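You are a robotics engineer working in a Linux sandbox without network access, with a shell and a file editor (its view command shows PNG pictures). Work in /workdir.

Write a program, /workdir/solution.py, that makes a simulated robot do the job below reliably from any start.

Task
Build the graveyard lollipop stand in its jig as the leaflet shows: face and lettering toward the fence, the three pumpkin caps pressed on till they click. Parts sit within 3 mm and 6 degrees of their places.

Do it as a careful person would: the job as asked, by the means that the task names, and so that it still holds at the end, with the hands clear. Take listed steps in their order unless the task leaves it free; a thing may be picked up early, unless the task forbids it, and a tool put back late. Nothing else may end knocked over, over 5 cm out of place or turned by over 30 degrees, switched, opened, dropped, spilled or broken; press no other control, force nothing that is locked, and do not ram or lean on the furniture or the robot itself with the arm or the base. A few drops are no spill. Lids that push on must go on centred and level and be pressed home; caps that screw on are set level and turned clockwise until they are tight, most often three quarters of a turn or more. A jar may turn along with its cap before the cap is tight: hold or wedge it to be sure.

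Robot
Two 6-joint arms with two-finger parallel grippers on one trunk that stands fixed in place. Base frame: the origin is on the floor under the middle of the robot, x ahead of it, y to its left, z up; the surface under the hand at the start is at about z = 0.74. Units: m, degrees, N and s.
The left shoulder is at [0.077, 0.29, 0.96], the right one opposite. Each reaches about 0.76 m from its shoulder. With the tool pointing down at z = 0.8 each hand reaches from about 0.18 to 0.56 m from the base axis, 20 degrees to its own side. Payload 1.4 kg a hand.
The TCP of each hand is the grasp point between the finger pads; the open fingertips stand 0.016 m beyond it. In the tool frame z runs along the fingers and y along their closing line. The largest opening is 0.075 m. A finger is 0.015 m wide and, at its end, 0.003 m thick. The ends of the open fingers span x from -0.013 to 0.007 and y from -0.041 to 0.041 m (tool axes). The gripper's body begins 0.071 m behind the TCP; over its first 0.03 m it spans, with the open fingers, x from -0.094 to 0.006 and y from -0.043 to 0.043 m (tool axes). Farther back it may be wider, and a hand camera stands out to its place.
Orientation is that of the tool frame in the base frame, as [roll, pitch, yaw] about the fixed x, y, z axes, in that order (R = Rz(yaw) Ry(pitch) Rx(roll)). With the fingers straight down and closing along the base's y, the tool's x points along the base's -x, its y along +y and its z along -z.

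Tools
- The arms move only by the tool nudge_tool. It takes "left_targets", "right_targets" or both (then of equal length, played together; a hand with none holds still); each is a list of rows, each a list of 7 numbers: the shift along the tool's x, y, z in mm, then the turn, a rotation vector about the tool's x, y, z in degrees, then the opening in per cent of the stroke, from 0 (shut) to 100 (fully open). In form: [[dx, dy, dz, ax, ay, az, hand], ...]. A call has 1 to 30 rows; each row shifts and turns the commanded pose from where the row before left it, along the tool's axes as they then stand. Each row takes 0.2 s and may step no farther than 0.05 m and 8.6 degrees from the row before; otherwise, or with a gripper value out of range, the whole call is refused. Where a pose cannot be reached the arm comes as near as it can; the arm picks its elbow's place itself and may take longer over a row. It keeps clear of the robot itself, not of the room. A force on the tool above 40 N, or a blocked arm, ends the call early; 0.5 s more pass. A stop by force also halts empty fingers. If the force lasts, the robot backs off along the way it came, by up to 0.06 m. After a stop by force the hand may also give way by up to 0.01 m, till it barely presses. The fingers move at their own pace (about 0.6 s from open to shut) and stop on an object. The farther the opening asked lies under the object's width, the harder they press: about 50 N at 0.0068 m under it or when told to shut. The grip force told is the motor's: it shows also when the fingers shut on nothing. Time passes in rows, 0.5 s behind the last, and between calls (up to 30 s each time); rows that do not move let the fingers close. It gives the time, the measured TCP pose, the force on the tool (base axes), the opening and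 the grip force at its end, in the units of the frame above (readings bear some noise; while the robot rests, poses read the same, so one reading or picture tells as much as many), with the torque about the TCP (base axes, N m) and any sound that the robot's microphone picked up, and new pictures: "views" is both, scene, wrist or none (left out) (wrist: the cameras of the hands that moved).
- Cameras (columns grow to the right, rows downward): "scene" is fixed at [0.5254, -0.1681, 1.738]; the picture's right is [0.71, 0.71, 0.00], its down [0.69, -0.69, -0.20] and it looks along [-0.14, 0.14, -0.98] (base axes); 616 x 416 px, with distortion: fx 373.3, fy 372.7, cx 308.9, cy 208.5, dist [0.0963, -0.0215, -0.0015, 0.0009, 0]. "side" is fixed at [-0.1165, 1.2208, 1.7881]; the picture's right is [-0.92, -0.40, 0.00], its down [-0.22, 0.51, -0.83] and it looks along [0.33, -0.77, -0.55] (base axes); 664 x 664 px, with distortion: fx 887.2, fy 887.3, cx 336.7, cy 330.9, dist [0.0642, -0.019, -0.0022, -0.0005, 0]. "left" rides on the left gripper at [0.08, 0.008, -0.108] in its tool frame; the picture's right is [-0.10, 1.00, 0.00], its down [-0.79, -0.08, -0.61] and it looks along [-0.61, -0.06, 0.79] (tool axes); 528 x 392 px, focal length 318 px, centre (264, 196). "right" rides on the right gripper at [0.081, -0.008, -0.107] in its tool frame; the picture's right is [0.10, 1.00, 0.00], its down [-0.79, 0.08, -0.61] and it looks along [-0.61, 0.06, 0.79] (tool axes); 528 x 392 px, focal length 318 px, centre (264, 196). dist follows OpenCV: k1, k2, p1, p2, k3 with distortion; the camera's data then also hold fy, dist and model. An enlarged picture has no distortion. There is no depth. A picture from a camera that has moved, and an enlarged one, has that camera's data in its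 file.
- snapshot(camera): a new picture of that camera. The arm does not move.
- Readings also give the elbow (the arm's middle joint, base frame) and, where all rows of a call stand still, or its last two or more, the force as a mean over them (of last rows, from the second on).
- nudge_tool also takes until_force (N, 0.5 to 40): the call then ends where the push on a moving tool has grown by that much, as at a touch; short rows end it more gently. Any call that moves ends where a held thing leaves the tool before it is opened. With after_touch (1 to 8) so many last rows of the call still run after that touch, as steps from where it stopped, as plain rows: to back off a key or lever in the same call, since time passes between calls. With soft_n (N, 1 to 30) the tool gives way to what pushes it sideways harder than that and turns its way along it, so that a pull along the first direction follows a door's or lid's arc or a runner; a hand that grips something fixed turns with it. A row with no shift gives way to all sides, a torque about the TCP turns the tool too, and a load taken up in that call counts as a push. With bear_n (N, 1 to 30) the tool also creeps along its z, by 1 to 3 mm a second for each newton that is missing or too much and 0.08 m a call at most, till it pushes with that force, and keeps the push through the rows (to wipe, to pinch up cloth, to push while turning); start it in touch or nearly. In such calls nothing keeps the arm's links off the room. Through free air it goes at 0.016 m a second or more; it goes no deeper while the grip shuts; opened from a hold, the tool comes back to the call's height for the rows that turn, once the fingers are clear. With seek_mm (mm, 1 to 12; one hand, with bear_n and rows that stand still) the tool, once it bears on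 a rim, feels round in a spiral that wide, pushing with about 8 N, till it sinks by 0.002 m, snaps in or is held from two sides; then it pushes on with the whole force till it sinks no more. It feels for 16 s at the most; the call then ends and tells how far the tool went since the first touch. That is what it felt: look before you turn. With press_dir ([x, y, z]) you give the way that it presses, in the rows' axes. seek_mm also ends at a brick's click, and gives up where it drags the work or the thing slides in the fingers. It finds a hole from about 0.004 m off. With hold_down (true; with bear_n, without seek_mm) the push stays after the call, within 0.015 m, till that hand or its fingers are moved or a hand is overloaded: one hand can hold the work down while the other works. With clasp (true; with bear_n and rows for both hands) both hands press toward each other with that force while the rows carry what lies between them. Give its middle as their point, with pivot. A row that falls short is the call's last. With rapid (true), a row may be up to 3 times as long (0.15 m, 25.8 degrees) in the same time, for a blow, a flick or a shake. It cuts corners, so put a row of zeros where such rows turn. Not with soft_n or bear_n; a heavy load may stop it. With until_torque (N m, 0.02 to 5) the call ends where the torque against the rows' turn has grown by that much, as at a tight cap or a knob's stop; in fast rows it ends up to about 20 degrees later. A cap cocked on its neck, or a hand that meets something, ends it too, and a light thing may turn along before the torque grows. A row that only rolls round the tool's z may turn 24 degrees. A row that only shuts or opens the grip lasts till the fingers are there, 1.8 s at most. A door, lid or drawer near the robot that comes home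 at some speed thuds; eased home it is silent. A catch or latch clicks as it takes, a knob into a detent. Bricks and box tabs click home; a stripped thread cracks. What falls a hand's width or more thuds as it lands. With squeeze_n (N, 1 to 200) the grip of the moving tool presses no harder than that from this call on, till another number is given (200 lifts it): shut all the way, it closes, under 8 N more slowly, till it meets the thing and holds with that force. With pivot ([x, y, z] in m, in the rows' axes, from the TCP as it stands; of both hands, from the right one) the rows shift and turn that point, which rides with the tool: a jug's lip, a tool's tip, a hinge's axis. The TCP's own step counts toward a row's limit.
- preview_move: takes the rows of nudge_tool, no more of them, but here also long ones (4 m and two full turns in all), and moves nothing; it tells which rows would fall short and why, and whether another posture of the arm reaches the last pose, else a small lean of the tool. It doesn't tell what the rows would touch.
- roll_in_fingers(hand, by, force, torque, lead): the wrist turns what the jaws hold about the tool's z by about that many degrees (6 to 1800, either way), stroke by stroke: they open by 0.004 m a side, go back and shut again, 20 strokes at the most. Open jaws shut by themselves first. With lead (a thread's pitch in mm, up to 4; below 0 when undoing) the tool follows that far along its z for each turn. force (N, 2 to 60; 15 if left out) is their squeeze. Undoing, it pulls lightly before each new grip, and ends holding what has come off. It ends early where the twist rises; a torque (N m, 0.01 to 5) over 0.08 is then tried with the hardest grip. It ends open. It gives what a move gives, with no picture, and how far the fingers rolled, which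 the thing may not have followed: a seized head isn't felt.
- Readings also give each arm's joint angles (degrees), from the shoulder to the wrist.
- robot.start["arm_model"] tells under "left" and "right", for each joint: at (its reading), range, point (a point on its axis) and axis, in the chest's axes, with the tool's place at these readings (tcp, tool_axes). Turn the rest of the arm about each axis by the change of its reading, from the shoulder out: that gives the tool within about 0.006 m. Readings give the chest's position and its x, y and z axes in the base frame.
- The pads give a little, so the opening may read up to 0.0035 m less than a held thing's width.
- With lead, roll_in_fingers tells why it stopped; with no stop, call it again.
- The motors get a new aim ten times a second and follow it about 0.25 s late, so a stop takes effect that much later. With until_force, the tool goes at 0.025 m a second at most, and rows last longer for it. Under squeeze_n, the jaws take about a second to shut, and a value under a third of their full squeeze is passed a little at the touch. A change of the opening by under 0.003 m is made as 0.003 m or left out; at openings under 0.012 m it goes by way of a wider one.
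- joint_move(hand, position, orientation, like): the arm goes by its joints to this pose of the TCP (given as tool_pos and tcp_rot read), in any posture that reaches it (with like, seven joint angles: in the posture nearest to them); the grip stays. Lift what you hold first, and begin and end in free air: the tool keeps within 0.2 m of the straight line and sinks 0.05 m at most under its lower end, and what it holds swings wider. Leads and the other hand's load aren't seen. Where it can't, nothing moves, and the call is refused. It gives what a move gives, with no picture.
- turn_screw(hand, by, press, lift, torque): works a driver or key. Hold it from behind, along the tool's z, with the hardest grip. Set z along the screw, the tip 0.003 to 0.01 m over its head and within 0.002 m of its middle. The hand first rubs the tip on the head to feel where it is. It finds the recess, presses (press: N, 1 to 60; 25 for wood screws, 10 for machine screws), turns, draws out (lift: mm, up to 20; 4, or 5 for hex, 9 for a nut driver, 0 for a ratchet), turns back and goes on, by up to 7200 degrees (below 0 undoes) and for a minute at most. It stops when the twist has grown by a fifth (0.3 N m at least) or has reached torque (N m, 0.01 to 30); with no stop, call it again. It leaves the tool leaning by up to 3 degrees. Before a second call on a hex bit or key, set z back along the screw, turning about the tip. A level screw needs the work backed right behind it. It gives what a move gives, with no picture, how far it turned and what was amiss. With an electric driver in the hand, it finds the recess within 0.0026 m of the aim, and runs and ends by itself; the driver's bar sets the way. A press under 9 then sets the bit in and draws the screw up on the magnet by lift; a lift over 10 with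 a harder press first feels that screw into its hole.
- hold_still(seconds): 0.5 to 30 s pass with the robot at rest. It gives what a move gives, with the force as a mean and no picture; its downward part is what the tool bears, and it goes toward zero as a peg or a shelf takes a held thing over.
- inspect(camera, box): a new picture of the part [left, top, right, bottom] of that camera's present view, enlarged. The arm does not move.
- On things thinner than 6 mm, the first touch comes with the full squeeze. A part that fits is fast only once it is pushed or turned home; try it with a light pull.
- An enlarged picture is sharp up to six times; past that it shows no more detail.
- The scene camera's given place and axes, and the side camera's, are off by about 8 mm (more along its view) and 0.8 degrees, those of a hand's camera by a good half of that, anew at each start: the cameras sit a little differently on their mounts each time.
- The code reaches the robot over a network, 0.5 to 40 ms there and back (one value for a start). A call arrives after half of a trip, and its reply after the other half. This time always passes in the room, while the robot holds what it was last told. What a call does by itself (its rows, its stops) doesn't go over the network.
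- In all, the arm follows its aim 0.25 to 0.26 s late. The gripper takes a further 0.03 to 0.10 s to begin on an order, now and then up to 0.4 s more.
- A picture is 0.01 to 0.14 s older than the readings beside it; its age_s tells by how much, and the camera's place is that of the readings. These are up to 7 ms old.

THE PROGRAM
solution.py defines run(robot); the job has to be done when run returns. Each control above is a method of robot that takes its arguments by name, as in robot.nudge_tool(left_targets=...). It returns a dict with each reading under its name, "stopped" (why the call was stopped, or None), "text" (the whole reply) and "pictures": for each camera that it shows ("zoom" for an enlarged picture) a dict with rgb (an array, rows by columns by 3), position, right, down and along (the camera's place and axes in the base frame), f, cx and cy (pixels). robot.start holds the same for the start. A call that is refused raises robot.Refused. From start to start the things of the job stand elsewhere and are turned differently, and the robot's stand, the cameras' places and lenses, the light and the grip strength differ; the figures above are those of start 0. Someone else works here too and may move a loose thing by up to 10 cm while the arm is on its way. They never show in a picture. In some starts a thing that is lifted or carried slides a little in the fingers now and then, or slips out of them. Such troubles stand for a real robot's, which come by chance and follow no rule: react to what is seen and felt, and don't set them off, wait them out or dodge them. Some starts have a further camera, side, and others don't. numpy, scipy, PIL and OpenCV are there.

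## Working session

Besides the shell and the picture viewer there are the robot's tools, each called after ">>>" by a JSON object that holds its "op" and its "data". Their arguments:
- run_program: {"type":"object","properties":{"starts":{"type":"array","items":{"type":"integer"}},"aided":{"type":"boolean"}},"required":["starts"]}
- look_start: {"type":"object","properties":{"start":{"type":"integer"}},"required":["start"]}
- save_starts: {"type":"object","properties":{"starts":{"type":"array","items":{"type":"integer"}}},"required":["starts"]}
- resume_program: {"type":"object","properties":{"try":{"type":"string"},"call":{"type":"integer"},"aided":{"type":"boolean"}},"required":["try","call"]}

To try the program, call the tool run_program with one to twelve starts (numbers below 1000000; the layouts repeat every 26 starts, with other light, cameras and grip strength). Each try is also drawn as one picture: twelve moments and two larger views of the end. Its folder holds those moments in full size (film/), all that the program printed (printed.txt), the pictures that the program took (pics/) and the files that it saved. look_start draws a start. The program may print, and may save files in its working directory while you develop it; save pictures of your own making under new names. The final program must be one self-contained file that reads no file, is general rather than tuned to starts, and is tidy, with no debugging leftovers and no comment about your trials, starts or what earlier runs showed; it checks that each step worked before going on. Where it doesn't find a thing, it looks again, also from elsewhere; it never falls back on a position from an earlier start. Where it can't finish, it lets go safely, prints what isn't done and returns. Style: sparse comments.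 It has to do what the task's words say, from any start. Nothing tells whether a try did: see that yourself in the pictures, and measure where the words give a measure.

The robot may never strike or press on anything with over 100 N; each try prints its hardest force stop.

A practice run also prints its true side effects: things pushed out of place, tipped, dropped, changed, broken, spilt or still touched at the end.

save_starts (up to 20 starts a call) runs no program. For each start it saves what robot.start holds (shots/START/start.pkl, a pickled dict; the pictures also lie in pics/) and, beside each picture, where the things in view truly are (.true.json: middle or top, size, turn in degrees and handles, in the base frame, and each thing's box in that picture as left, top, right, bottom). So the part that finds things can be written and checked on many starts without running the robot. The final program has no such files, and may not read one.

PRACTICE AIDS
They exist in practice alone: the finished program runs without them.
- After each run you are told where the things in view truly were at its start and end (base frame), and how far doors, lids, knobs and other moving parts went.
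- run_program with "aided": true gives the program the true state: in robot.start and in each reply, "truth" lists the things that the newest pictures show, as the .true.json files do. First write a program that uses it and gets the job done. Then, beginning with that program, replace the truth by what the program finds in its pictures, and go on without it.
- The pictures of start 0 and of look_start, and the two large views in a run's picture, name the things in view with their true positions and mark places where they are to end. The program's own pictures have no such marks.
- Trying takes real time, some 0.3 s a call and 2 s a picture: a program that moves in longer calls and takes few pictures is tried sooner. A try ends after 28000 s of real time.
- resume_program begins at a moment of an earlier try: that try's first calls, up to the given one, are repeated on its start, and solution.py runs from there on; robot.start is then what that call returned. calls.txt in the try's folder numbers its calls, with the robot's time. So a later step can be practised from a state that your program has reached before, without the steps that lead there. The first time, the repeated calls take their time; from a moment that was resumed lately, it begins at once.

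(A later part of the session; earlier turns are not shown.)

```bash
cd /workdir && cat src/60_bench.py src/65_survey.py
```

```text
# ------------------------------------------------------------------- bench

STICK_DEPTH = 20
RACK_PLACES = {kind: shift(*np.array(place) * MM) for kind, place in {
    'round': (-103.5, -40, 0), 'pointed': (-103.5, 40, 0), 'cross': (-34.5, -40, 0), 'ghost': (-34.5, 40, 0),
    'pegged': (34.5, 0, 0), 'forked': (102.5, 0, -13.5)}.items()}


class Step:
    """A part's place on the base, how far above it the way in begins, and the steps whose parts it goes onto."""

    def __init__(self, kind, place, z, rise, on=(), turn=0):
        self.kind, self.rise, self.on = kind, rise * MM, on
        self.at = shift(place[0] * MM, place[1] * MM, z * MM) @ rz(turn)
        self.part = None
        self.done = self.clicked = False
        self.relays = self.reseats = 0

    def goal(self, base):
        if len(self.on) == 1:
            return self.on[0].part.pose @ inv(self.on[0].at) @ self.at
        if self.on:
            tops = apply(inv(base), [apply(step.part.pose, (0, 0, step.part.shape.high[2])) for step in self.on])
            along = tops[-1] - tops[0]
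            return base @ shift(*tops.mean(0)[:2], self.at[2, 3]) @ rz(-np.arctan2(along[0], along[1]) / DEG)
        return base @ self.at


def leaflet_steps():
    pegged = Step('pegged', SLOTS['pegged'], 0, 15)
    posts = [Step('post', place, 0, 14) for place in POST_HOLES]
    return ([pegged, Step('forked', SLOTS['pegged'], 0, 128, [pegged], 90)]
            + [Step(kind, place, -STICK_DEPTH, STICK_DEPTH) for kind, place in STICK_HOLES.items()]
            + [Step(kind, SLOTS[kind], 0, 15) for kind in ('ghost', 'round', 'pointed', 'cross')]
            + posts + [Step('rail', POST_HOLES[1], 22, 20, posts)]
            + [Step('cap', place, 31, 11, [post]) for place, post in zip(POST_HOLES, posts)])


def surroundings(base):
    """The jig, the wall and the neighbouring bench space."""
    return [zone(base, (-84, 84), (-104, 104), (-30, -10)), zone(base, (-50, 50), (-144, 144), (-30, -10)),
            zone(base, (-500, 500), (-520, -420), (-30, 900)),
            zone(base, (-160, 400), (372, 800), (-30, 50)), zone(base, (150, 500), (395, 800), (-30, 320))]


# ------------------------------------------------------------------ survey

BENCH = (-0.37, 0.24), (-0.42, 0.37)
UPRIGHT, ON_BACK, ON_FRONT = np.eye(4), ry(90), ry(-90)

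# Per kind: its most telling material, how high that sits on it (mm), and the ways in which it comes to rest.
LOOKS = {
    'pegged': ('bark', 35, [UPRIGHT, ON_BACK]), 'forked': ('bark', 90, [UPRIGHT, ON_BACK]),
    'ghost': ('white', 40, [UPRIGHT, ON_BACK, ON_FRONT]), 'cross': ('stone', 49, [UPRIGHT, ON_BACK]),
    'round': ('stone', 30, [UPRIGHT, ON_BACK]), 'pointed': ('stone', 30, [UPRIGHT, ON_BACK]),
    'post': ('black', 11, [UPRIGHT, ON_BACK]), 'rail': ('black', 4.5, [UPRIGHT, ON_BACK]),
    'cap': ('orange', 9, [UPRIGHT, ON_BACK, ry(145)]), 'leaflet': ('paper', 20, [ry(28.7)]),
    'rack': ('pine', 0, [UPRIGHT]), 'tray': ('pine', 0, [UPRIGHT]),
    **{colour: (colour, 90, [ry(83)]) for colour in STICK_HOLES},
}


def mosaic(robot, wide, X, zoom=3):
    """One sharp picture, pieced together from enlargements, of the part of the scene view that shows the points X."""
    uv = wide.project(X)
    uv = uv[wide.shows(uv, 0)]
    low, high = np.floor(uv.min(0)), np.ceil(uv.max(0))
    size = tuple(int(v) for v in zoom * (high - low))
    f, centre = zoom * wide.f, zoom * (wide.centre - low)

    def paste(picture, canvas):
        k = f / picture['f']
        corner = centre - 0.5 - k * (np.array([picture['cx'], picture['cy']]) - 0.5)
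        return cv2.warpAffine(picture['rgb'], np.c_[k * np.eye(2), corner], size, canvas, cv2.INTER_LINEAR,
                              cv2.BORDER_TRANSPARENT)

    canvas = paste(wide.picture, np.zeros((*size[::-1], 3), np.uint8))
    tile = wide.size / zoom
    rows = np.floor((uv[:, 1] - low[1]) / (tile[1] - 6))
    for row in np.unique(rows):
        u = uv[rows == row, 0]
        for left in np.arange(u.min(), u.max() + 1, tile[0] - 6):
            corner = np.clip((left - 3, low[1] + row * (tile[1] - 6) - 3), 0, wide.size - tile)
            box = [int(v) for v in (*corner, *(corner + tile))]
            canvas = paste(robot.inspect(camera='scene', box=box)['pictures']['zoom'], canvas)
    return View({'rgb': canvas, 'f': f, 'cx': centre[0], 'cy': centre[1]}, wide.eye)


def anchor(kind):
    return np.array([0, 0, LOOKS[kind][1] * MM])


def rested(kind, turn):
    """The pose, so turned, in which a thing stands on the level zero with its anchor over the origin."""
    pose = turn @ frame(None, -anchor(kind))
    return shift(z=-apply(pose, np.vstack(SHAPES[kind].corners))[:, 2].min()) @ pose


def ground_level(X, supports, inset=0.0):
    """Height of the bench, or of the flat-topped things on it, under the points."""
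    level = np.full(X.shape[:-1], TABLE_Z)
    for thing in supports:
        over = (np.abs(apply(inv(thing.pose), X)[..., :2]) < thing.shape.high[:2] - inset).all(-1)
        level[over] = np.maximum(level[over], thing.pose[2, 3])
    return level


def draped(kind, pose, supports):
    """A lying pose, tilted onto whatever it would cut through."""
    a, b = grid(np.arange(-40, 41, 4), np.arange(-40, 41, 4))
    about = frame(None, apply(pose, anchor(kind)))
    poses = about @ rx(a) @ ry(b) @ inv(about) @ pose
    X = apply(poses, SKINS[kind][::2])
    lift = (ground_level(X, supports, 0.002) - X[..., 2]).max(1)
    if pose[2, 2] > 0.7 or lift[len(a) // 2] < 0.003:
        return pose
    k = (lift + 0.1 * MM * np.hypot(a, b)).argmin()
    return shift(z=lift[k]) @ poses[k]


def likely_poses(thing, view, spots, blockers, turns, yaws=None, count=6):
    """The best few resting poses for a thing, by a sweep over the spots (points on what it may lie on)."""
    kind, shape, material = thing.kind, thing.shape, LOOKS[thing.kind][0]
    size = norm(np.vstack(shape.corners) - anchor(kind), axis=1).max()
    origin, found = view.eye.pose[:3, 3], []
    for turn in turns:
        rest = rested(kind, turn)
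        X = spots + apply(rest, anchor(kind))
        uv = view.project(X)
        ij = np.clip(uv, 0, view.size - 1).astype(int)
        fitting = view.colour(material, 2)[ij[:, 1], ij[:, 0]] * view.shows(uv)
        keep = np.argsort(-fitting)[:6000]
        keep = keep[fitting[keep] > (0.25 if material != 'pine' else -1)]
        keep = keep[~hidden(origin, X[keep], [*blockers, *view.eye.blockers])]
        cells = np.floor(spots[keep, :2] / 0.16) @ (1, 100)
        period = 360 / len(PINCHES[kind][1]) if kind in PINCHES and turn is UPRIGHT else 360
        for cell in np.unique(cells):
            at = spots[keep[cells == cell]]
            middle = at[norm(at - at.mean(0), axis=1).argmin()]
            blur = (3 if size < 0.04 else 6) * max(1, round(view.f * MM / norm(middle - origin)))
            for yaw in np.arange(0, period, max(5, 0.008 / size / DEG)) if yaws is None else yaws:
                outline = Outline(shape, frame(None, middle) @ rz(yaw) @ rest, view, (), 60, 300)
                if len(outline):
                    poses = frame(None, at) @ rz(yaw) @ rest
                    score = outline.score(poses, blur) / len(outline)
                    found += [(score[k], poses[k]) for k in np.argsort(-score)[:4]]
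    best = []
    for _, pose in sorted(found, key=lambda entry: -entry[0])[:400]:
        corners = apply(pose, box_points(shape.low, shape.high))
        if all(norm(corners - other, axis=1).max() > 0.008 + size / 5 for _, other in best):
            best.append((pose, corners))
    return [pose for pose, _ in best[:count]]


def best_fit(thing, poses, views, blockers, mm=(3, 3, 1), degrees=(1.5, 1.5, 3)):
    """The fit, begun at one of the poses, that agrees best with the views; None if there is no fair one."""
    fits = [Fit(thing.shape, Guess(pose, mm, degrees, frame(None, apply(pose, anchor(thing.kind)))), views, blockers)
            for pose in poses]
    return max((fit for fit in fits if fit.support > 0.5 and fit.points > 20), key=lambda fit: fit.merit, default=None)


class Survey:
    """Keeps track of the things on the bench with the scene camera."""

    AREAS = {'leaflet': ((0.06, 0.28), (-0.22, 0.22)), 'rack': ((-0.28, 0.14), (-0.38, -0.16)),
             'tray': ((-0.28, 0.18), (0.14, 0.36))}

    def __init__(self, rig, parts, camera, balance):
        self.rig, self.parts, self.camera, self.balance = rig, parts, camera, balance
        self.holders = {kind: Thing(kind) for kind in self.AREAS}
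        self.blocks = Thing('blocks')
        self.phantoms = []
        for part in parts:
            part.racked = part.kind in RACK_PLACES
        rig.things += [*self.holders.values(), self.blocks, *parts]

    def view(self):
        """The whole bench, with the camera's pose tied to the base."""
        rig = self.rig
        picture = straightened(rig.robot.snapshot(camera='scene')['pictures']['scene'])
        eye = Eye(Guess(self.camera, (3, 3, 8), 0.6), self.balance, rig.hands())
        view = mosaic(rig.robot, View(picture, eye), self.spots(*BENCH, 0.02))
        if sight(eye, rig.base.shape, rig.base.pose, [view], rig.blockers(rig.base)):
            self.camera = eye.pose
        return view

    def supports(self):
        return [thing for thing in self.rig.loose() if thing.kind in ('base', 'rack', 'tray')]

    def spots(self, xs, ys, step, supports=()):
        """A grid, given in the base's frame, on the bench and the supports."""
        x, y = grid(np.arange(*xs, step), np.arange(*ys, step))
        X = apply(self.rig.base.pose, np.c_[x, y, 0 * x])
        return np.c_[X[:, :2], ground_level(X, supports)]

    def confirm(self, thing, view):
        """Marks a thing as lost if the view shows that it has left its place."""
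        if not thing.lost:
            guess = Guess(thing.pose, 1.5, 1.0, frame(None, apply(thing.pose, thing.shape.middle)))
            fit = Fit(thing.shape, guess, [view], self.rig.blockers(thing))
            moved = norm(apply(fit.pose, thing.shape.middle) - guess.about[:3, 3]) > 0.005
            thing.lost = fit.points > 20 and (fit.support < 0.4 or moved)

    def find_holder(self, holder, view):
        racked = [part for part in self.parts if part.racked and holder.kind == 'rack']
        pieces = [(material, apply(pose, corners) / MM)
                  for shape, pose in [(holder.shape, np.eye(4))] + [(part.shape, RACK_PLACES[part.kind]) for part in racked]
                  for material, corners in zip(shape.materials, shape.corners)]
        loaded = Thing(holder.kind, shape=Shape(pieces, floor=-1)) if racked else holder
        blockers = self.rig.blockers(holder, *racked)
        poses = likely_poses(loaded, view, self.spots(*self.AREAS[holder.kind], 0.006), blockers, LOOKS[holder.kind][2],
                             np.arange(-36, 37, 3), 4)
        fit = best_fit(loaded, poses, [view], blockers, (3, 3, 0.5), (0.3, 0.3, 3))
        if fit:
            holder.put(fit.pose)
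            for part in racked:
                part.put(fit.pose @ RACK_PLACES[part.kind])
        elif holder.pose is not None:
            holder.lost = False

    def find(self, part, view):
        """Searches a view for a part."""
        spots, turns = self.spots(*BENCH, 0.003, self.supports()), LOOKS[part.kind][2]
        blocked = part.kind == 'rail' and not part.handled
        if blocked:
            spots[:, 2] = TABLE_Z - self.blocks.shape.low[2]
        blockers = self.rig.blockers(self.blocks)
        poses = likely_poses(part, view, spots, blockers, turns[:1] if part.kind in ('cap', 'rail') else turns)
        poses = [draped(part.kind, pose, self.supports()) for pose in poses
                 if all(kind != part.kind or norm(apply(pose, anchor(kind)) - at) > 0.01 for kind, at in self.phantoms)]
        fit = best_fit(part, poses, [view], blockers)
        self.trace(part, fit)
        if fit and fit.merit > 0.42:
            part.put(fit.pose)
            part.racked = False
            if blocked:
                self.blocks.put(fit.pose)

    def trace(self, *what):
        pass

    def update(self, view, wanted):
        """Checks the holders and the wanted parts, and searches for those that are not where they were."""
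        for thing in [*self.holders.values(), *wanted]:
            self.confirm(thing, view)
        racked = [part for part in wanted if part.racked]
        self.holders['rack'].lost |= bool(racked) and all(part.lost for part in racked)
        for holder in self.holders.values():
            if holder.lost:
                self.find_holder(holder, view)
                for part in racked:
                    self.confirm(part, view)
        for part in sorted(wanted, key=lambda part: -part.shape.radius):
            if part.lost:
                self.find(part, view)
```

```bash
cd /workdir && cat src/70_plan.py
```

```text
# ------------------------------------------------------------------- grips

APPROACH, LIFT, HOVER = 0.045, 0.022, 0.004
PICK_PLAY, RELEASE_PLAY = 0.014, 0.008
HANDS_APART = 0.003
ROUND = np.arange(0, 360, 15)


def flat(edges, faces):
    """Pinches across a flat part's edges (z, width, cost) and on its faces (y, z, cost)."""
    return ([((0, 0, z), rz(90), width, cost) for z, width, cost in edges]
            + [((0, side * y, z), rz(0), 9, cost) for y, z, cost in faces for side in {1, 1 - 2 * bool(y)}])


# Per kind: pinches (middle, frame whose x is the closing line, width, cost) and the turns that leave it the same.
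PINCHES = {
    'pegged': (flat([(120, 58, 0.8), (121, 22, 0.6), (28, 27, 0.2)], [(24, 108, 0.6), (33, 72, 0.6), (0, 35, 0)]), (0, 180)),
    'forked': (flat([(120, 58, 0.8), (120, 18, 0.6), (73, 25, 0.6)], [(24, 108, 0.3), (33, 72, 0.3), (0, 125, 0.3), (9, 25, 0.3)]), (0, 180)),
    'ghost': (flat([(67, 36, 0.2), (71, 36, 0.3), (15, 43, 0.3)], [(0, 75, 0.1), (11, 15, 0.1)])
              + [((0, 0, 71), rx(-skew) @ rz(90 - skew), 37, 0.3 + skew / 40) for skew in (4, 8, 12)], (0,)),
    'round': (flat([(24, 44, 0), (33, 44, 0.2)], [(0, 48, 0.1), (12, 25, 0.1)]), (0,)),
    'pointed': (flat([(25, 44, 0), (35, 44, 0.2)], [(0, 52, 0.1), (12, 25, 0.1)]), (0,)),
    'cross': (flat([(64, 16, 0.3), (49, 44, 0.1), (26, 16, 0)], [(0, 62, 0.1), (14, 49, 0.1)]), (0,)),
    'post': ([((0, 0, 12), rz(0), 15, 0), ((0, 0, 17), rz(0), 15, 0.1), ((0, 0, 33), rz(0), 8, 0.5), ((0, 0, -8), rz(0), 9.6, 0.7)], ROUND),
    'rail': ([((0, y, 4.5), rz(0), 20, abs(y) / 80) for y in (-75, -50, -25, 0, 25, 50, 75)], (0, 180)),
    'cap': ([((0, 0, 9), rz(0), 24, 0), ((0, 0, 12), rz(0), 24, 0.2)], ROUND),
}
for colour in STICK_HOLES:
    PINCHES[colour] = ([((0, 0, 90), ry(lean), 26, 0.3 + lean / 100) for lean in (0, 25, 50)]
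                       + [((0, 0, z), rz(0), 4, 0.9 - z / 100) for z in (15, 30, 45, 57)], ROUND)

# Round parts may also be pinched askew: stretch of the axis, width, and whether the part then swings into line.
STRETCHES = {'post': [(5, 18, 15, True), (28, 37, 8, True)], 'cap': [(8, 11, 24, True)],
             **{colour: [(6, 66, 4, True), (89.5, 89.5, 26, False)] for colour in STICK_HOLES}}


class Grip:
    """A hand's hold on a part: the tool's pose in the part's frame, and how much wider the fingers come."""

    def __init__(self, arm, pose, width, play=PICK_PLAY, settled=None):
        self.arm, self.pose, self.width, self.play = arm, pose, width, play
        self.settled = pose if settled is None else settled


@functools.lru_cache(None)
def pinches_for(kind):
    """Tool poses in the part's frame (by pinch and turn), widths and costs."""
    pinches, turns = PINCHES[kind]
    flip, about, depth = grid((0, 180) if len(turns) < 3 else (0,), np.arange(0, 360, 10), (2.0, 7.0, 11.0, 13.0))
    poses = np.concatenate([frame(None, np.array(middle) * MM) @ axes @ rx(about) @ rz(flip - 90) @ shift(z=-depth * MM)
                            for middle, axes, _, _ in pinches])
    widths = np.repeat([pinch[2] * MM for pinch in pinches], len(depth))
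    costs = np.concatenate([pinch[3] + 0.008 * (depth - 2) ** 2 + 0.6 * (depth > 12) for pinch in pinches])
    part = [Thing(kind, np.eye(4))]
    good = gap_to_things(hand_at(poses, widths), HAND[:, 3], part) > -0.8 * MM
    for back in (0, 0.012, 0.025, APPROACH):
        good &= gap_to_things(hand_at(poses @ shift(z=-back), widths + RELEASE_PLAY), HAND[:, 3], part) > 2.5 * MM
    return rz(turns) @ poses[good, None], widths[good], costs[good]


def crowding(gap, least):
    return np.where(gap > least, 2.0 * np.exp(-np.abs(gap - least) / (4 * MM)), np.inf)


def reach_costs(arm, tools, widths, things, rise, play, least=2.5 * MM):
    """Cost of each tool pose, with the way in along the fingers and the way up."""
    size = tools.shape[:-2]
    tools, widths = tools.reshape(-1, 4, 4), np.broadcast_to(widths, size).ravel()
    alive = np.arange(len(tools))
    strain, gap = np.zeros(len(tools)), np.full(len(tools), FAR)
    stations = [(0, 0, play), (0, APPROACH, play), (0, 0.015, play), (0, 0.03, play)]
    stations += [(h, 0, 0) for h in np.linspace(rise, 0, int(rise / 0.02) + 1, endpoint=False)]
    postures = []
    for up, back, _ in stations:
        q = np.full((len(tools), 6), np.nan)
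        q[alive] = arm.inverse(shift(z=up) @ tools[alive] @ shift(z=-back))
        strain[alive] = np.maximum(strain[alive], arm.strain(q[alive]))
        alive = alive[np.isfinite(strain[alive])]
        postures.append(q)
    for q, (_, _, extra) in zip(postures, stations):
        X = arm_at(arm, q[alive], np.minimum(widths[alive] + extra, WIDE))
        gap[alive] = np.minimum(gap[alive], gap_to_room(X, RADII, things))
        alive = alive[gap[alive] > least]
    return (strain + crowding(gap, least)).reshape(size)


def pick_costs(arm, kind, pose, things, lift=LIFT, among=slice(None)):
    """Cost, by pinch and turn, of taking a part that lies at the pose."""
    poses, widths, costs = (values[among] for values in pinches_for(kind))
    return reach_costs(arm, pose @ poses, widths[:, None], things, lift, PICK_PLAY) + costs[:, None]


def held_costs(arm, poses, things, rise):
    """Cost of putting the held part at each of the poses."""
    return reach_costs(arm, poses @ inv(arm.grip), arm.span, things, rise, RELEASE_PLAY, -1.5 * MM)


def easiest_grip(rig, part, things):
    """The cost and grip of the easiest way to take a part, whatever is to come after."""
    poses, widths, _ = pinches_for(part.kind)
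    costs = np.array([pick_costs(arm, part.kind, part.pose, things) for arm in rig.arms])
    hand, k, turn = np.unravel_index(costs.argmin(), costs.shape)
    return costs.min(), Grip(rig.arms[hand], poses[k, turn], widths[k])


def stretched_grip(rig, part):
    """The best of all pinches, however skew or tight, on a round part that is hard to get at; or None."""
    things, least, best = rig.loose(part), 14.0, None
    for arm, (first, last, width, swings) in itertools.product(rig.arms, STRETCHES.get(part.kind, ())):
        toward = part.pose[:3, 3] - mount(arm.hand)
        bearing = np.arctan2(toward[1], toward[0]) / DEG
        # Yaw, tilt and roll; then, in mm, the spot on the axis, where it lies between the pads, and the play.
        low = np.array([bearing - 60, 0, -130, first, -2, -3, 4, 6])
        high = np.array([bearing + 60, 80, 130, last, 3.5, 3, 13.5, 30])
        x = RNG.uniform(low, high, (20000, 8))
        for spread in (0.08, 0.06, 0.04, 0.03, 0.02, 0.015, 0.01, 0.01, 0.005, 0):
            tools = tool_pose(*x[:, :3].T)
            tools[:, :3, 3] = apply(part.pose, x[:, 3:4] * MM * UP)
            tools = tools @ shift(*-x[:, 4:7].T * MM)
            skew = np.abs(90 - angle(tools[:, :3, 1], part.pose[:3, 2]))
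            q = arm.inverse(np.array([tools, tools @ shift(z=-0.012), tools @ shift(z=-0.035), shift(z=LIFT) @ tools]))
            cost = arm.strain(q).max(0) + swings * (skew / 25) ** 2 + np.exp((x[:, 6] - 13) / 2) + np.exp(x[:, 4] - 4)
            keep = np.flatnonzero(cost < 7)[:1500]
            if not len(keep):
                break
            X = arm_at(arm, q[:, keep], (width + x[keep, 7]) * MM)
            room = np.min([gap_to_room(each, RADII, things) for each in X], 0)
            own = np.min([gap_to_things(each, RADII, [part]) for each in X[:3]], 0)
            cost = cost[keep] + 2 * np.exp(1.3 - room / (1.5 * MM)) + 2 * np.exp(1.7 - own / (1.2 * MM))
            order = keep[np.argsort(cost)[:25]]
            k = order[0]
            if cost.min() < least:
                R = frame((inv(tools[k]) @ part.pose)[:3, :3])
                R = swing(R[:3, 2], R[:3, 2] * (1, 1 - swings, 1)) @ R
                held = shift(x[k, 4] * MM, 0, x[k, 6] * MM) @ R @ shift(z=-x[k, 3] * MM)
                least, best = cost.min(), Grip(arm, inv(part.pose) @ tools[k], width * MM, x[k, 7] * MM, inv(held))
            x = np.repeat(x[order], 20, 0)
            x = np.clip(x + RNG.normal(0, spread, x.shape) * (high - low), low, high)
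    return best


def hands_gap(old, new):
    """Gap between the hands as one takes over from the other."""
    back = shift(z=-np.array([0, 0.012, 0.025, APPROACH]))
    r = HAND[:, 3]
    return min(gap_to_spheres(hand_at(new.pose @ back, min(new.width + new.play, WIDE)), r, hand_at(old.pose, old.width), r).min(),
               gap_to_spheres(hand_at(old.pose @ back, old.width + RELEASE_PLAY), r, hand_at(new.pose, new.width), r).min())


class Planner:
    """Chooses how a part gets from where it is to a step's place: by one hand, or passed between them."""

    PASSING = 2.0

    def __init__(self, rig, part, step):
        self.rig, self.part = rig, part
        self.rise = step.rise + 2 * HOVER
        self.turns = rz(PINCHES[part.kind][1])
        self.target = step.goal(rig.base.pose)
        self.poses, self.widths, self.costs = pinches_for(part.kind)
        self.things = rig.loose(part)
        self.placing = {arm: (reach_costs(arm, self.target @ self.poses, self.widths[:, None], self.things, self.rise, RELEASE_PLAY)
                              .min(1) + 2 * self.costs + self.softness(self.poses[:, 0])) for arm in rig.arms}
        self.easy = {arm: self.easy_poses(arm) for arm in rig.arms}

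    def softness(self, poses):
        """Cost of a leaning hand, which gives way, where the part has to be pressed on."""
        return (self.part.kind == 'cap') * (angle(poses[..., :3, 2], -UP) / 28) ** 2

    def direct(self, arm):
        """Cost of placing the part as it is held, and the part's best turn for it."""
        costs = held_costs(arm, self.target @ self.turns, self.things, self.rise)
        return costs.min() + self.softness(inv(arm.grip)), self.turns[costs.argmin()]

    def easy_poses(self, arm, count=6000):
        """Easy tool poses between the arms."""
        tools = tool_pose(SIDE[arm.hand] * RNG.uniform(-20, 130, count), RNG.uniform(-10, 110, count), RNG.uniform(-180, 180, count))
        tools[:, :3, 3] = RNG.uniform((0.28, -0.12, 0.88), (0.5, 0.12, 1.02), (count, 3))
        return tools[arm.strain(arm.inverse(tools)) < 0.3]

    def meeting(self, old, new):
        """Cost of passing the part from one grip to another, and the giver's tool pose for it."""
        gap = hands_gap(old, new)
        if gap < HANDS_APART:
            return np.inf, None
        giver, taker = old.arm, new.arm
        gives = self.easy[giver]
        takes = gives @ inv(old.pose) @ new.pose
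        cost = taker.strain(taker.inverse(takes)) + 3 * (gives[:, 2, 3] - 0.88)
        for k in np.argsort(cost)[:8]:
            if cost[k] > 1.5:
                break
            back = shift(z=-np.array([0, APPROACH]))
            qg, qt = giver.inverse(gives[k] @ back), taker.inverse(takes[k] @ back)
            strain = giver.strain(qg).max() + taker.strain(qt).max()
            if strain < 1.5:
                G, T = arm_at(giver, qg, old.width), arm_at(taker, qt, WIDE)
                skin = apply(gives[k] @ inv(old.pose), SKINS[self.part.kind])[None]
                limbs = slice(len(HAND), None)
                room = min(gap_to_room(np.vstack([G, T]), RADII, self.things).min(),
                           gap_to_room(skin, np.zeros(skin.shape[1]), self.things)[0],
                           gap_to_spheres(G[:, limbs], RADII[limbs], T[0], RADII).min(),
                           gap_to_spheres(T[:, limbs], RADII[limbs], G[0], RADII).min())
                if room > 0.02:
                    return self.PASSING + strain + 1.5 * np.exp(-(gap - HANDS_APART) / (6 * MM)), gives[k]
        return np.inf, None

    def passes(self, old, costs, bound, most=3, patience=150):
        """The best ways to pass the part into a grip of the other hand: (cost, grip, giver's pose)."""
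        facing = self.poses[..., :3, 2] @ old.pose[:3, 2]
        spacing = norm(self.poses[..., :3, 3] - old.pose[:3, 3], axis=-1)
        guess = costs[:, None] + 0.7 * (facing + 0.4) ** 2 + np.exp(-spacing / 0.03) + RNG.uniform(0, 0.5, facing.shape)
        found = []
        for flat_index in np.argsort(guess, axis=None)[:patience]:
            k, turn = np.unravel_index(flat_index, guess.shape)
            if not costs[k] + self.PASSING < bound:
                continue
            new = Grip(self.rig.other(old.arm), self.poses[k, turn], self.widths[k])
            cost, pose = self.meeting(old, new)
            if np.isfinite(cost):
                found.append((cost + costs[k], new, pose))
                if len(found) == most:
                    break
        return sorted(found, key=lambda way: way[0])

    def onward(self, grip, bound=np.inf, twice=True):
        """The cheapest pass on the way from a grip to the place, or None."""
        ways = self.passes(grip, self.placing[self.rig.other(grip.arm)], bound)
        bound = min([bound] + [way[0] for way in ways])
        rest = self.placing[grip.arm].min() + self.PASSING
        if twice and rest + self.PASSING < bound:
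            for cost, middle, pose in self.passes(grip, self.costs, bound - rest, 6, 300):
                then = self.passes(middle, self.placing[grip.arm], bound - cost, 2, 80)
                if then:
                    ways.append((cost + then[0][0], middle, pose))
        return min(ways, key=lambda way: way[0], default=None)

    def pick(self, lift=LIFT, spurned=(), passing=True):
        """The cost and the first grip of the best way; the grip is None if there is no way."""
        least, best, starts = np.inf, None, []
        for arm in self.rig.arms:
            costs = pick_costs(arm, self.part.kind, self.part.pose, self.things, lift)
            for failed in spurned:
                costs += 1.5 * (failed.arm is arm) * (angle(self.poses[..., :3, 2], failed.pose[:3, 2]) < 15)
            for k in np.flatnonzero(np.isfinite(costs.min(1))):
                cost, grip = costs[k].min(), Grip(arm, self.poses[k, costs[k].argmin()], self.widths[k])
                starts.append((cost, grip))
                if cost + self.placing[arm][k] < least:
                    least, best = cost + self.placing[arm][k], grip
        starts.sort(key=lambda start: start[0])
        for twice in (False, True) if passing else ():
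            tried = []
            for cost, grip in starts:
                if len(tried) > (3 if twice else 10) or cost + self.PASSING > least:
                    break
                if not any(old.arm is grip.arm and norm(twist(inv(old.pose) @ grip.pose) * (20, 20, 20, 1, 1, 1)) < 0.45
                           for old in tried):
                    tried.append(grip)
                    way = self.onward(grip, least - cost, twice)
                    if way and cost + way[0] < least:
                        least, best = cost + way[0], grip
        return least, best

    def free_spots(self, count=4):
        """Roomy spots on the bench before the base."""
        x, y = grid(np.arange(-0.29, -0.14, 0.015), np.arange(-0.2, 0.33, 0.015))
        X = apply(self.rig.base.pose, np.c_[x, y, 0 * x]) * (1, 1, 0) + TABLE_Z * UP
        X = X[X[:, 0] > 0.24]
        size = self.part.shape.radius
        cost = 2 * norm(X[:, :2] - (0.33, 0), axis=1)
        for margin in (0.0, 0.025, 0.05):
            cost += 2 * (1 - gap_to_things(X[:, None], np.array([size + margin]), self.things) / FAR)
        spots = []
        for k in np.argsort(cost):
            if cost[k] < cost.min() + 2.5 and all(norm(X[k] - spot) > 0.05 for spot in spots):
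                spots.append(X[k])
        return spots[:count]

    def ways_to_rest(self, arm, rests):
        """Cost, pose and height of release for the held part at the free spots, turned as in the rests."""
        options = []
        for spot, turn in itertools.product(self.free_spots(), rests):
            rest = rested(self.part.kind, turn)
            rest = shift(*-apply(rest, self.part.shape.middle)[:2]) @ rest
            yaws = np.arange(0, 360, 20) if turn is not UPRIGHT or len(self.turns) < 3 else np.zeros(1)
            for drop in (0.0,) if turn is UPRIGHT else (0.0, 0.012, 0.03):
                poses = (frame(None, spot + drop * UP) @ rz(yaws) @ rest)[:, None] @ self.turns
                costs = held_costs(arm, poses, self.things, LIFT) + 80 * drop + 2 * (turn is not rests[0])
                options += [(row.min(), each[row.argmin()], drop) for row, each in zip(costs, poses) if np.isfinite(row.min())]
        return options

    def resting_place(self, arm):
        """Where to let go of the held part so that it can be taken up well from there; or None."""
        kind = self.part.kind
        options = self.ways_to_rest(arm, [turn for turn in LOOKS[kind][2] if turn is not UPRIGHT or kind not in RACK_PLACES])
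        for lean in (70, 50, 25):
            options = options or self.ways_to_rest(arm, ry([lean, -lean, 180 - lean, lean - 180]))
        least, best = np.inf, None
        for cost, pose, drop in sorted(options, key=lambda option: option[0])[:30]:
            then = 6.0
            for hand, placing in self.placing.items():
                among = np.argsort(placing)[:np.isfinite(placing).sum()]
                among = among[::len(among) // 70 + 1]
                then = min(then, (pick_costs(hand, kind, shift(z=-drop) @ pose, self.things, among=among).min(1) + placing[among])
                           .min(initial=np.inf))
            if cost + then < least:
                least, best = cost + then, pose
        return best
```

```bash
cd /workdir && cat src/80_job.py
```

```text
# ---------------------------------------------------------------- handling

SQUEEZE = 40
LETTERING = {'round': (26, 50), 'pointed': (26, 50), 'cross': (43, 55), 'ghost': (55, 81)}


def surround(part, pad=0.012):
    return apply(part.pose, box_points(part.shape.low - pad, part.shape.high + pad))


def skin_of(part):
    return apply(part.pose, SKINS[part.kind][::4])


def faces_back(part, views, blockers):
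    """Whether the views show the part's lettering, or its blank side, the other way round than its pose has it."""
    y, z = np.meshgrid(np.arange(-15, 15, 0.5), np.arange(*LETTERING[part.kind], 0.5))
    most, wrong = 900 if part.racked else 400, False
    for view in views:
        origin = view.eye.pose[:3, 3]
        side = np.sign(apply(inv(part.pose), origin)[0])
        X = apply(part.pose, np.stack([4.5 * side + 0 * y, y, z], -1) * MM)
        uv = view.project(X)
        area = cv2.contourArea(uv[[0, 0, -1, -1], [0, -1, -1, 0]].astype(np.float32))
        covered = hidden(origin, X[::4, ::4].reshape(-1, 3), [*blockers, *view.eye.blockers]).mean()
        if area > most and view.shows(uv).all() and covered < 0.05:
            strokes = cv2.morphologyEx(sample(view.logs, uv).mean(2), cv2.MORPH_BLACKHAT, np.ones((17, 17), np.uint8))
            darkness = np.percentile(strokes, 92)
            most, wrong = area, darkness < 0.16 if side < 0 else darkness > 0.25
            print('      strokes', part.kind, side, round(area), np.percentile(strokes, 92))  # dev
    return wrong


class Hands:
    """Looking at parts, and taking, passing, setting down and inserting them."""

    def __init__(self, rig, survey):
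        self.rig, self.survey = rig, survey

    # Seeing

    def views_of(self, arm, X):
        """The hand camera's picture, and an enlarged one of the points X."""
        view = self.rig.look(arm)
        close = self.rig.enlarge(arm.hand, view, X)
        return [view, close] if close else [view]

    def base_views(self, arm, X):
        """Views whose camera pose is corrected by what they show of the base."""
        rig, views = self.rig, self.views_of(arm, X)
        sight(views[0].eye, rig.base.shape, rig.base.pose, views, rig.blockers(rig.base))
        return views

    def vantage(self, arm, X, distances, unlike=(), but=(), elevation=45, keep_off=()):
        """A posture whose camera sees the points X well, from another side than the directions unlike."""
        rig, other, middle = self.rig, self.rig.other(arm), X.mean(0)
        q = np.vstack([rig.vantages(arm, middle, span, count, (-25, 75))
                       for span, count in ((distances, 2500), ((distances[1], 0.5), 800))])
        lenses = (arm.forward(q) @ arm.lens)[:, :3, 3]
        rays = unit(lenses - middle)
        cost = (arm.strain(q) + ((angle(rays, UP) - 90 + elevation) / 30) ** 2 + 7 * norm(lenses - middle, axis=1)
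                + 0.7 * norm((q - arm.q) * LEVER, axis=1))
        for ray in unlike:
            cost += 3 * (rays @ unit(ray)) ** 4
        free = []
        for batch in np.array_split(np.argsort(cost), len(q) // 200 + 1):
            batch = batch[rig.clearance(arm, q[batch], WIDE, apart=0.015) > 0.015]
            for posture in keep_off:
                batch = batch[gap_to_spheres(*arm.spheres(q[batch], WIDE), *other.spheres(posture)) > 0.02]
            free += list(batch)
            if len(free) > 100:
                break
        if not free:
            raise Trouble('no place to look from')
        spheres = arm_at(other, keep_off[0] if len(keep_off) else other.q, other.width)
        blockers = rig.blockers(*but)
        return q[min(free[:150], key=lambda k: cost[k] + 6 * (shaded(lenses[k], X, spheres, RADII)
                                                             | hidden(lenses[k], X, blockers)).mean())]

    def watch(self, arm, *where, **how):
        self.rig.set_opening(arm, WIDE)
        self.rig.move(arm, self.vantage(arm, *where, **how))

    def nearer_arm(self, point):
        return min(self.rig.arms, key=lambda arm: norm(point - mount(arm.hand)))

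    def fit(self, part, guess, views, least=0.5):
        """Sets a resting part's pose from the views if they show it."""
        fit = Fit(part.shape, guess, views, self.rig.blockers(part))
        if fit.support < least or fit.points < 25:
            return None
        part.put(fit.pose)
        return fit

    def expect(self, part, guess, views, least=0.5):
        if not self.fit(part, guess, views, least):
            part.lost = True
            raise Trouble(f'the {part.kind} is not where it was')

    def resting(self, part, mm, turn):
        return Guess(part.pose, (mm, mm, 2.0), (2, 2, turn), frame(None, apply(part.pose, part.shape.middle)))

    def seated(self, part):
        return Guess(part.pose, (1, 1, 1), (3, 3, 1.5), part.pose)

    def examine(self, part, in_place=False):
        """Looks at a resting part from two sides and settles how it lies. Returns the views."""
        rig, kind, skin = self.rig, part.kind, skin_of(part)
        arm, at = self.nearer_arm(skin.mean(0)), apply(part.pose, anchor(kind))
        views, rays, poses, blockers = [], [], [part.pose], rig.blockers(part)
        for elevation in (58, 40):
            self.watch(arm, skin, (0.2, 0.3), rays, [part], elevation)
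            views += self.views_of(arm, surround(part, 0.02))
            rays.append(views[-1].eye.pose[:3, 3] - skin.mean(0))
        if not (part.racked or in_place):
            x, y = grid(*[np.arange(-0.02, 0.0201, 0.002)] * 2)
            supports = self.survey.supports()
            spots = at + np.c_[x, y, 0 * x]
            spots[:, 2] = part.pose[2, 3] if kind == 'rail' and not part.handled else ground_level(spots, supports)
            found = likely_poses(part, views[0], spots, blockers, LOOKS[kind][2], count=4)
            poses += [draped(kind, pose, supports) for pose in found]
        fit = best_fit(part, poses, views, blockers, (4, 4, 2), (4, 4, 4))
        if not fit:
            part.lost = True
            self.survey.phantoms.append((kind, at))
            raise Trouble(f'the {kind} is not where it seemed to be')
        part.put(fit.pose)
        if kind in LETTERING and faces_back(part, views, blockers):
            part.put(part.pose @ rz(180))
        return views

    def find_held(self, arm, views):
        """Measures how the part sits in the fingers, where it may have slid."""
        self.check_hold(arm)
        part, pose, best = arm.held, arm.held.pose, None
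        for mm, degrees, particles in ((1.5, 2.5, 1500), (5, 8, 1500), (10, 20, 3000), (12, 45, 8000)):
            guess = Guess(pose, (mm, 1.5, mm), (2 + degrees / 4, degrees, 2 + degrees / 4), arm.pose)
            blockers = self.rig.blockers(part)
            fit = Fit(part.shape, guess, views, blockers, search(part.shape, guess, views, blockers, particles))
            if fit.points >= 25 and fit.support > (best.support + 0.04 if best else 0.45):
                best = fit
            if best and best.support > 0.76 - degrees / 100:
                break
        if not best:
            raise Trouble(f'the {part.kind} is not to be made out in the hand')
        part.pose, arm.grip = best.pose, inv(arm.pose) @ best.pose

    def check_hold(self, arm):
        if arm.width < max(min(0.4 * arm.span, arm.span - 0.0035), 0.0008):
            part, arm.held = arm.held, None
            part.lost = True
            raise Trouble(f'the {part.kind} has slipped out')

    # Taking and letting go

    def pick(self, part, grip, views, lift=LIFT):
        """Takes a part that has been examined in the views."""
        close = self.stand_off(part, grip)
        self.expect(part, self.resting(part, 3, 2), close, 0.4)
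        self.expect(part, self.resting(part, 2, 2), views + close)
        self.take(part, grip)
        if lift:
            self.rig.line(grip.arm, shift(z=lift) @ grip.arm.pose, 0.005)
            self.check_hold(grip.arm)

    def stand_off(self, part, grip):
        """Brings the hand before its grip and returns its views, which set the frame for closing in."""
        rig, arm = self.rig, grip.arm
        q = arm.inverse(part.pose @ grip.pose @ shift(z=-APPROACH))
        if not np.isfinite(q).all():
            raise Trouble(f'the {part.kind} is out of reach')
        roomy = rig.clearance(arm, q[None], WIDE, apart=0 if rig.other(arm).held else -1)[0] > 0.008
        rig.set_opening(arm, WIDE if roomy else grip.width + grip.play)
        rig.move(arm, q)
        views = self.views_of(arm, surround(part, 0.006))
        views[0].eye.guess = Guess(views[0].eye.pose)
        return views

    def take(self, part, grip):
        rig, arm, tool = self.rig, grip.arm, part.pose @ grip.pose
        rig.set_opening(arm, grip.width + grip.play)
        rig.settle(arm, tool @ shift(z=-APPROACH), 3 * MM, 1)
        rig.settle(arm, tool @ shift(z=-0.02), 1.0 * MM, 2)
        rig.settle(arm, tool, 0.8 * MM, 2, fade=1.2)
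        off = twist(inv(tool) @ arm.pose) * (1, 0, 1, 0, 1, 0)
        rig.set_opening(arm, 0, squeeze_n=SQUEEZE)
        rig.wait()
        self.trace('shut', off[:3], arm.pose, tool, arm)
        askew = grip.settled is not grip.pose
        if not max(grip.width - 0.0045, 0.001) < arm.width < grip.width + (0.009 if askew else 0.003):
            self.let_go(arm, grip.width + grip.play)
            raise Trouble(f'no proper hold of the {part.kind}')
        giver = rig.other(arm)
        arm.held, arm.grip, arm.span = part, inv(grip.settled @ motion(off)), grip.width
        part.racked, part.handled = False, True
        if giver.held:
            giver.held = None
            self.let_go(giver, giver.span + RELEASE_PLAY)
        part.put(arm.pose @ arm.grip)

    def let_go(self, arm, opening, loaded=True):
        """Takes the load off the fingers, opens them and draws back along them."""
        rig = self.rig
        if loaded:
            rig.line(arm, arm.pose)
        tool, arm.held = arm.pose, None
        rig.set_opening(arm, opening + 0.002)
        rig.settle(arm, tool, 1.5 * MM, 1, fade=1.0)
        rig.line(arm, tool @ shift(z=-APPROACH), 0.006)

    def show(self, arm, pose):
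        """Holds the part before the other hand's camera and measures the grip. Returns the views."""
        part, watcher = arm.held, self.rig.other(arm)
        self.rig.move(arm, arm.inverse(pose))
        self.check_hold(arm)
        skin = skin_of(part)
        self.watch(watcher, skin, (0.18, 0.26), [(arm.pose @ arm.lens)[:3, 3] - skin.mean(0)], [part], 35)
        views = self.views_of(arm, surround(part)) + self.views_of(watcher, surround(part))
        self.find_held(arm, views)
        return views

    def present(self, arm, planner):
        """Shows the part in an easy pose that is near the hand's own."""
        poses = planner.easy[arm]
        poses = poses[np.argsort(norm(twist(inv(arm.pose) @ poses) * (3, 3, 3, 1, 1, 1), axis=1))[:40]]
        room = self.rig.clearance(arm, arm.inverse(poses), apart=-1)
        self.show(arm, poses[np.minimum(room, 0.02).argmax()])

    def hand_over(self, grip, pose):
        """Passes the part into the grip, unless it has slid too far for that. Returns the arm that holds it."""
        giver = self.rig.other(grip.arm)
        part, before = giver.held, giver.grip
        views = self.show(giver, pose)
        if hands_gap(giver.hold(), grip) < 0 or norm(twist(inv(before) @ giver.grip)[3:]) > 8 * DEG:
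            return giver
        before = giver.grip
        close = self.stand_off(part, grip)
        self.find_held(giver, close)
        if norm(twist(inv(before) @ giver.grip) * (1, 1, 1, 0.04, 0.04, 0.04)) > 0.006:
            return giver
        self.find_held(giver, views + close)
        self.take(part, grip)
        return grip.arm

    def set_down(self, arm, planner):
        """Puts the held part on a free piece of the bench."""
        rig, part = self.rig, arm.held
        pose = planner.resting_place(arm)
        if pose is None:
            raise Trouble(f'nowhere to put the {part.kind} down')
        tool = pose @ inv(arm.grip)
        rig.move(arm, arm.inverse(shift(z=LIFT) @ tool))
        self.check_hold(arm)
        rig.settle(arm, shift(z=0.004) @ tool)
        rig.line(arm, shift(z=-0.003) @ tool, 0.0015, fade=0.6)
        self.trace('down', 0, part.pose, pose, arm)
        self.let_go(arm, arm.span + RELEASE_PLAY)
        part.put(shift(z=TABLE_Z - apply(pose, np.vstack(part.shape.corners))[:, 2].min()) @ pose)

    # Inserting

    def mouth(self, step, goal):
        """Points round the spot where the part enters."""
        shape = SHAPES[step.kind]
        half = np.array([0.008, 0.112 if step.kind == 'rail' else min(shape.high[1], 0.016)])
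        z = step.rise + shape.low[2]
        return apply(goal, box_points((*-half, z + 0.001), (*half, z + 0.02)))

    def stereo(self, step, X):
        """Both hands' views of the points X, tied to the base and to the parts that the step builds on."""
        views = [view for arm in self.rig.arms for view in self.base_views(arm, X)]
        for under in step.on:
            fit = self.fit(under.part, self.seated(under.part), views)
            if fit and len(step.on) == 1:
                for eye, pose in fit.eyes.items():
                    eye.guess = Guess(pose, 0.3, 0.03)
        return views

    def attend(self, arm, step, goal):
        """Sets the other hand to watch the spot where the held part enters, out of this arm's way."""
        tools = goal @ shift(z=np.array([step.rise + HOVER, step.rise / 2, 0])) @ inv(arm.grip)
        keep_off = arm.inverse(np.concatenate([tools, tools[-1:] @ shift(z=-APPROACH)]))
        if np.isnan(keep_off[:3]).any():
            raise Trouble(f'the place of the {step.kind} is out of reach')
        X, skin = self.mouth(step, goal), SKINS[step.kind]
        foot = apply(goal @ shift(z=step.rise + HOVER), skin[skin[:, 2] < skin[:, 2].min() + 0.016][::3])
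        if step.kind in STICK_HOLES:
            foot = np.vstack([foot, apply(goal, skin[skin[:, 2] > anchor(step.kind)[2]][::6])])
        unlike = (tools[0] @ arm.lens)[:3, 3] - X.mean(0)
        self.watch(self.rig.other(arm), np.vstack([X, foot]), (0.18, 0.32), [unlike], [arm.held], 40,
                   keep_off[np.isfinite(keep_off).all(1)])

    def insert(self, arm, step, turn):
        """Lines the held part up over its place and lowers it; tells whether it went home."""
        rig, part = self.rig, arm.held

        def goal():
            return step.goal(rig.base.pose) @ turn

        def tool(height):
            return goal() @ shift(z=height) @ inv(arm.grip)

        q = arm.inverse(np.array([tool(step.rise + height) for height in (0.016, 0.008)]))
        if np.isnan(q).any(1).all():
            raise Trouble(f'the place of the {part.kind} is out of reach')
        rig.move(arm, q[np.isnan(q).any(1).argmin()])
        self.check_hold(arm)
        self.attend(arm, step, goal())
        X = self.mouth(step, goal())
        tip = np.array([0, 0, part.shape.low[2]])
        for radius in (1.5, 2.5, 3.5, 4.5):
            for _ in range(5):
                before = arm.grip
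                self.find_held(arm, self.stereo(step, X))
                slid = norm(twist(inv(before) @ arm.grip) * (1, 1, 1, 0.04, 0.04, 0.04)) > 0.003
                if slid and np.isinf(held_costs(arm, goal()[None], rig.loose(), step.rise + HOVER)[0]):
                    return False
                off = apply(inv(goal()) @ part.pose, tip) - tip
                self.trace('hover', off, part.pose, goal(), arm)
                if norm(off[:2]) < 1.4 * MM and off[2] < step.rise + 2 * HOVER:
                    break
                rig.settle(arm, tool(step.rise + HOVER), 0.4 * MM)
            if self.lower(arm, step, goal(), radius * MM):
                return True
            rig.line(arm, tool(step.rise + HOVER), 0.004)
            rig.settle(arm, tool(step.rise + HOVER))
        raise Trouble(f'the {part.kind} does not go in')

    def trace(self, *what):
        pass

    def lower(self, arm, step, goal, radius):
        """Lowers the held part along the goal's axis, circling where it catches; tells whether it is down."""
        rig, part = self.rig, arm.held

        def height():
            return (inv(goal) @ part.pose)[2, 3]

        def tool(level):
            return goal @ shift(z=level) @ inv(arm.grip)

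        catches = 0
        rig.clicked = False
        while catches < 3:
            before = height()
            level = max(before - 0.009, -0.005)
            rig.line(arm, tool(level), 0.0015, fade=0.4)
            self.trace('lower', level, part.pose, goal, arm)
            if height() < (0.005 if step.kind == 'cap' else 0.0015):
                break
            if height() > before - 0.002:
                caught = height()
                self.circle(arm, tool(caught), radius, 0.007 + 0.003 * catches)
                self.trace('circle', caught, part.pose, goal, arm)
                catches += 1 if height() < caught - 0.002 else 2
        if step.kind == 'cap' and height() < step.rise - 0.002:
            self.press_home(arm, step)
            return True
        if height() > 0.004:
            return False
        self.push(arm, 4)
        self.trace('pushed', 0, part.pose, goal, arm)
        return height() < 0.003

    def circle(self, arm, tool, radius, sink):
        """A spiral out and back about the tool pose, under a downward push that is spent after sinking so far."""
        t = np.linspace(0, 1, 56)
        r, a = radius * np.interp(t, (0, 0.8, 1), (0.2, 1, 0)), t * 14 * np.pi
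        path = arm.inverse(shift(r * np.cos(a), r * np.sin(a)) @ tool)
        if np.isnan(path).any():
            raise Trouble('out of reach')
        lean = arm.lean(-UP, apply(arm.held.pose, (0, 0, arm.held.shape.low[2])))
        lean *= sink / (arm.pose[2, 3] - arm.forward(arm.q + lean)[2, 3])
        self.rig.follow(arm, path + lean * np.interp(t, (0, 0.05, 0.9, 1), (0.3, 1, 1, 0.3))[:, None], 1.0, 0.4)

    def push(self, arm, force):
        """Pushes the held part straight down and eases off again."""
        q = arm.q
        lean = arm.lean(-force * UP, arm.held.pose[:3, 3])
        rows = int(force / 3) + 2
        with contextlib.suppress(Trouble):
            self.rig.follow(arm, q + lean * np.linspace(0, 1, rows + 1)[1:, None], 0.7, 0.4)
        self.trace('push', force, arm.pose, arm.pose, arm)
        self.rig.follow(arm, np.linspace(arm.commanded, q, rows // 2 + 2)[1:], 0.7, 0.8)

    def press_home(self, arm, step):
        for force in (10, 17, 23, 29, 34):
            if not self.rig.clicked:
                self.push(arm, force)
        step.clicked |= self.rig.clicked

    def plumb(self, arm, step):
        """Stands a lollipop upright in its hole, where it has play, and eases the grip."""
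        rig, part, ball = self.rig, arm.held, anchor(step.kind)
        for _ in range(4):
            self.find_held(arm, self.stereo(step, surround(part, 0.004)))
            top = apply(part.pose, ball)
            off = (top - apply(step.goal(rig.base.pose), ball)) * (1, 1, 0)
            self.trace('plumb', off, part.pose, step.goal(rig.base.pose), arm)
            if norm(off) < 0.6 * MM:
                break
            rig.line(arm, shift(*(top - off)) @ swing(part.pose[:3, 2], UP) @ shift(*-top) @ arm.pose, 0.001)
        rig.line(arm, arm.pose)
        rig.send(arm, np.array([arm.aim] * 4), squeeze_n=3)
```

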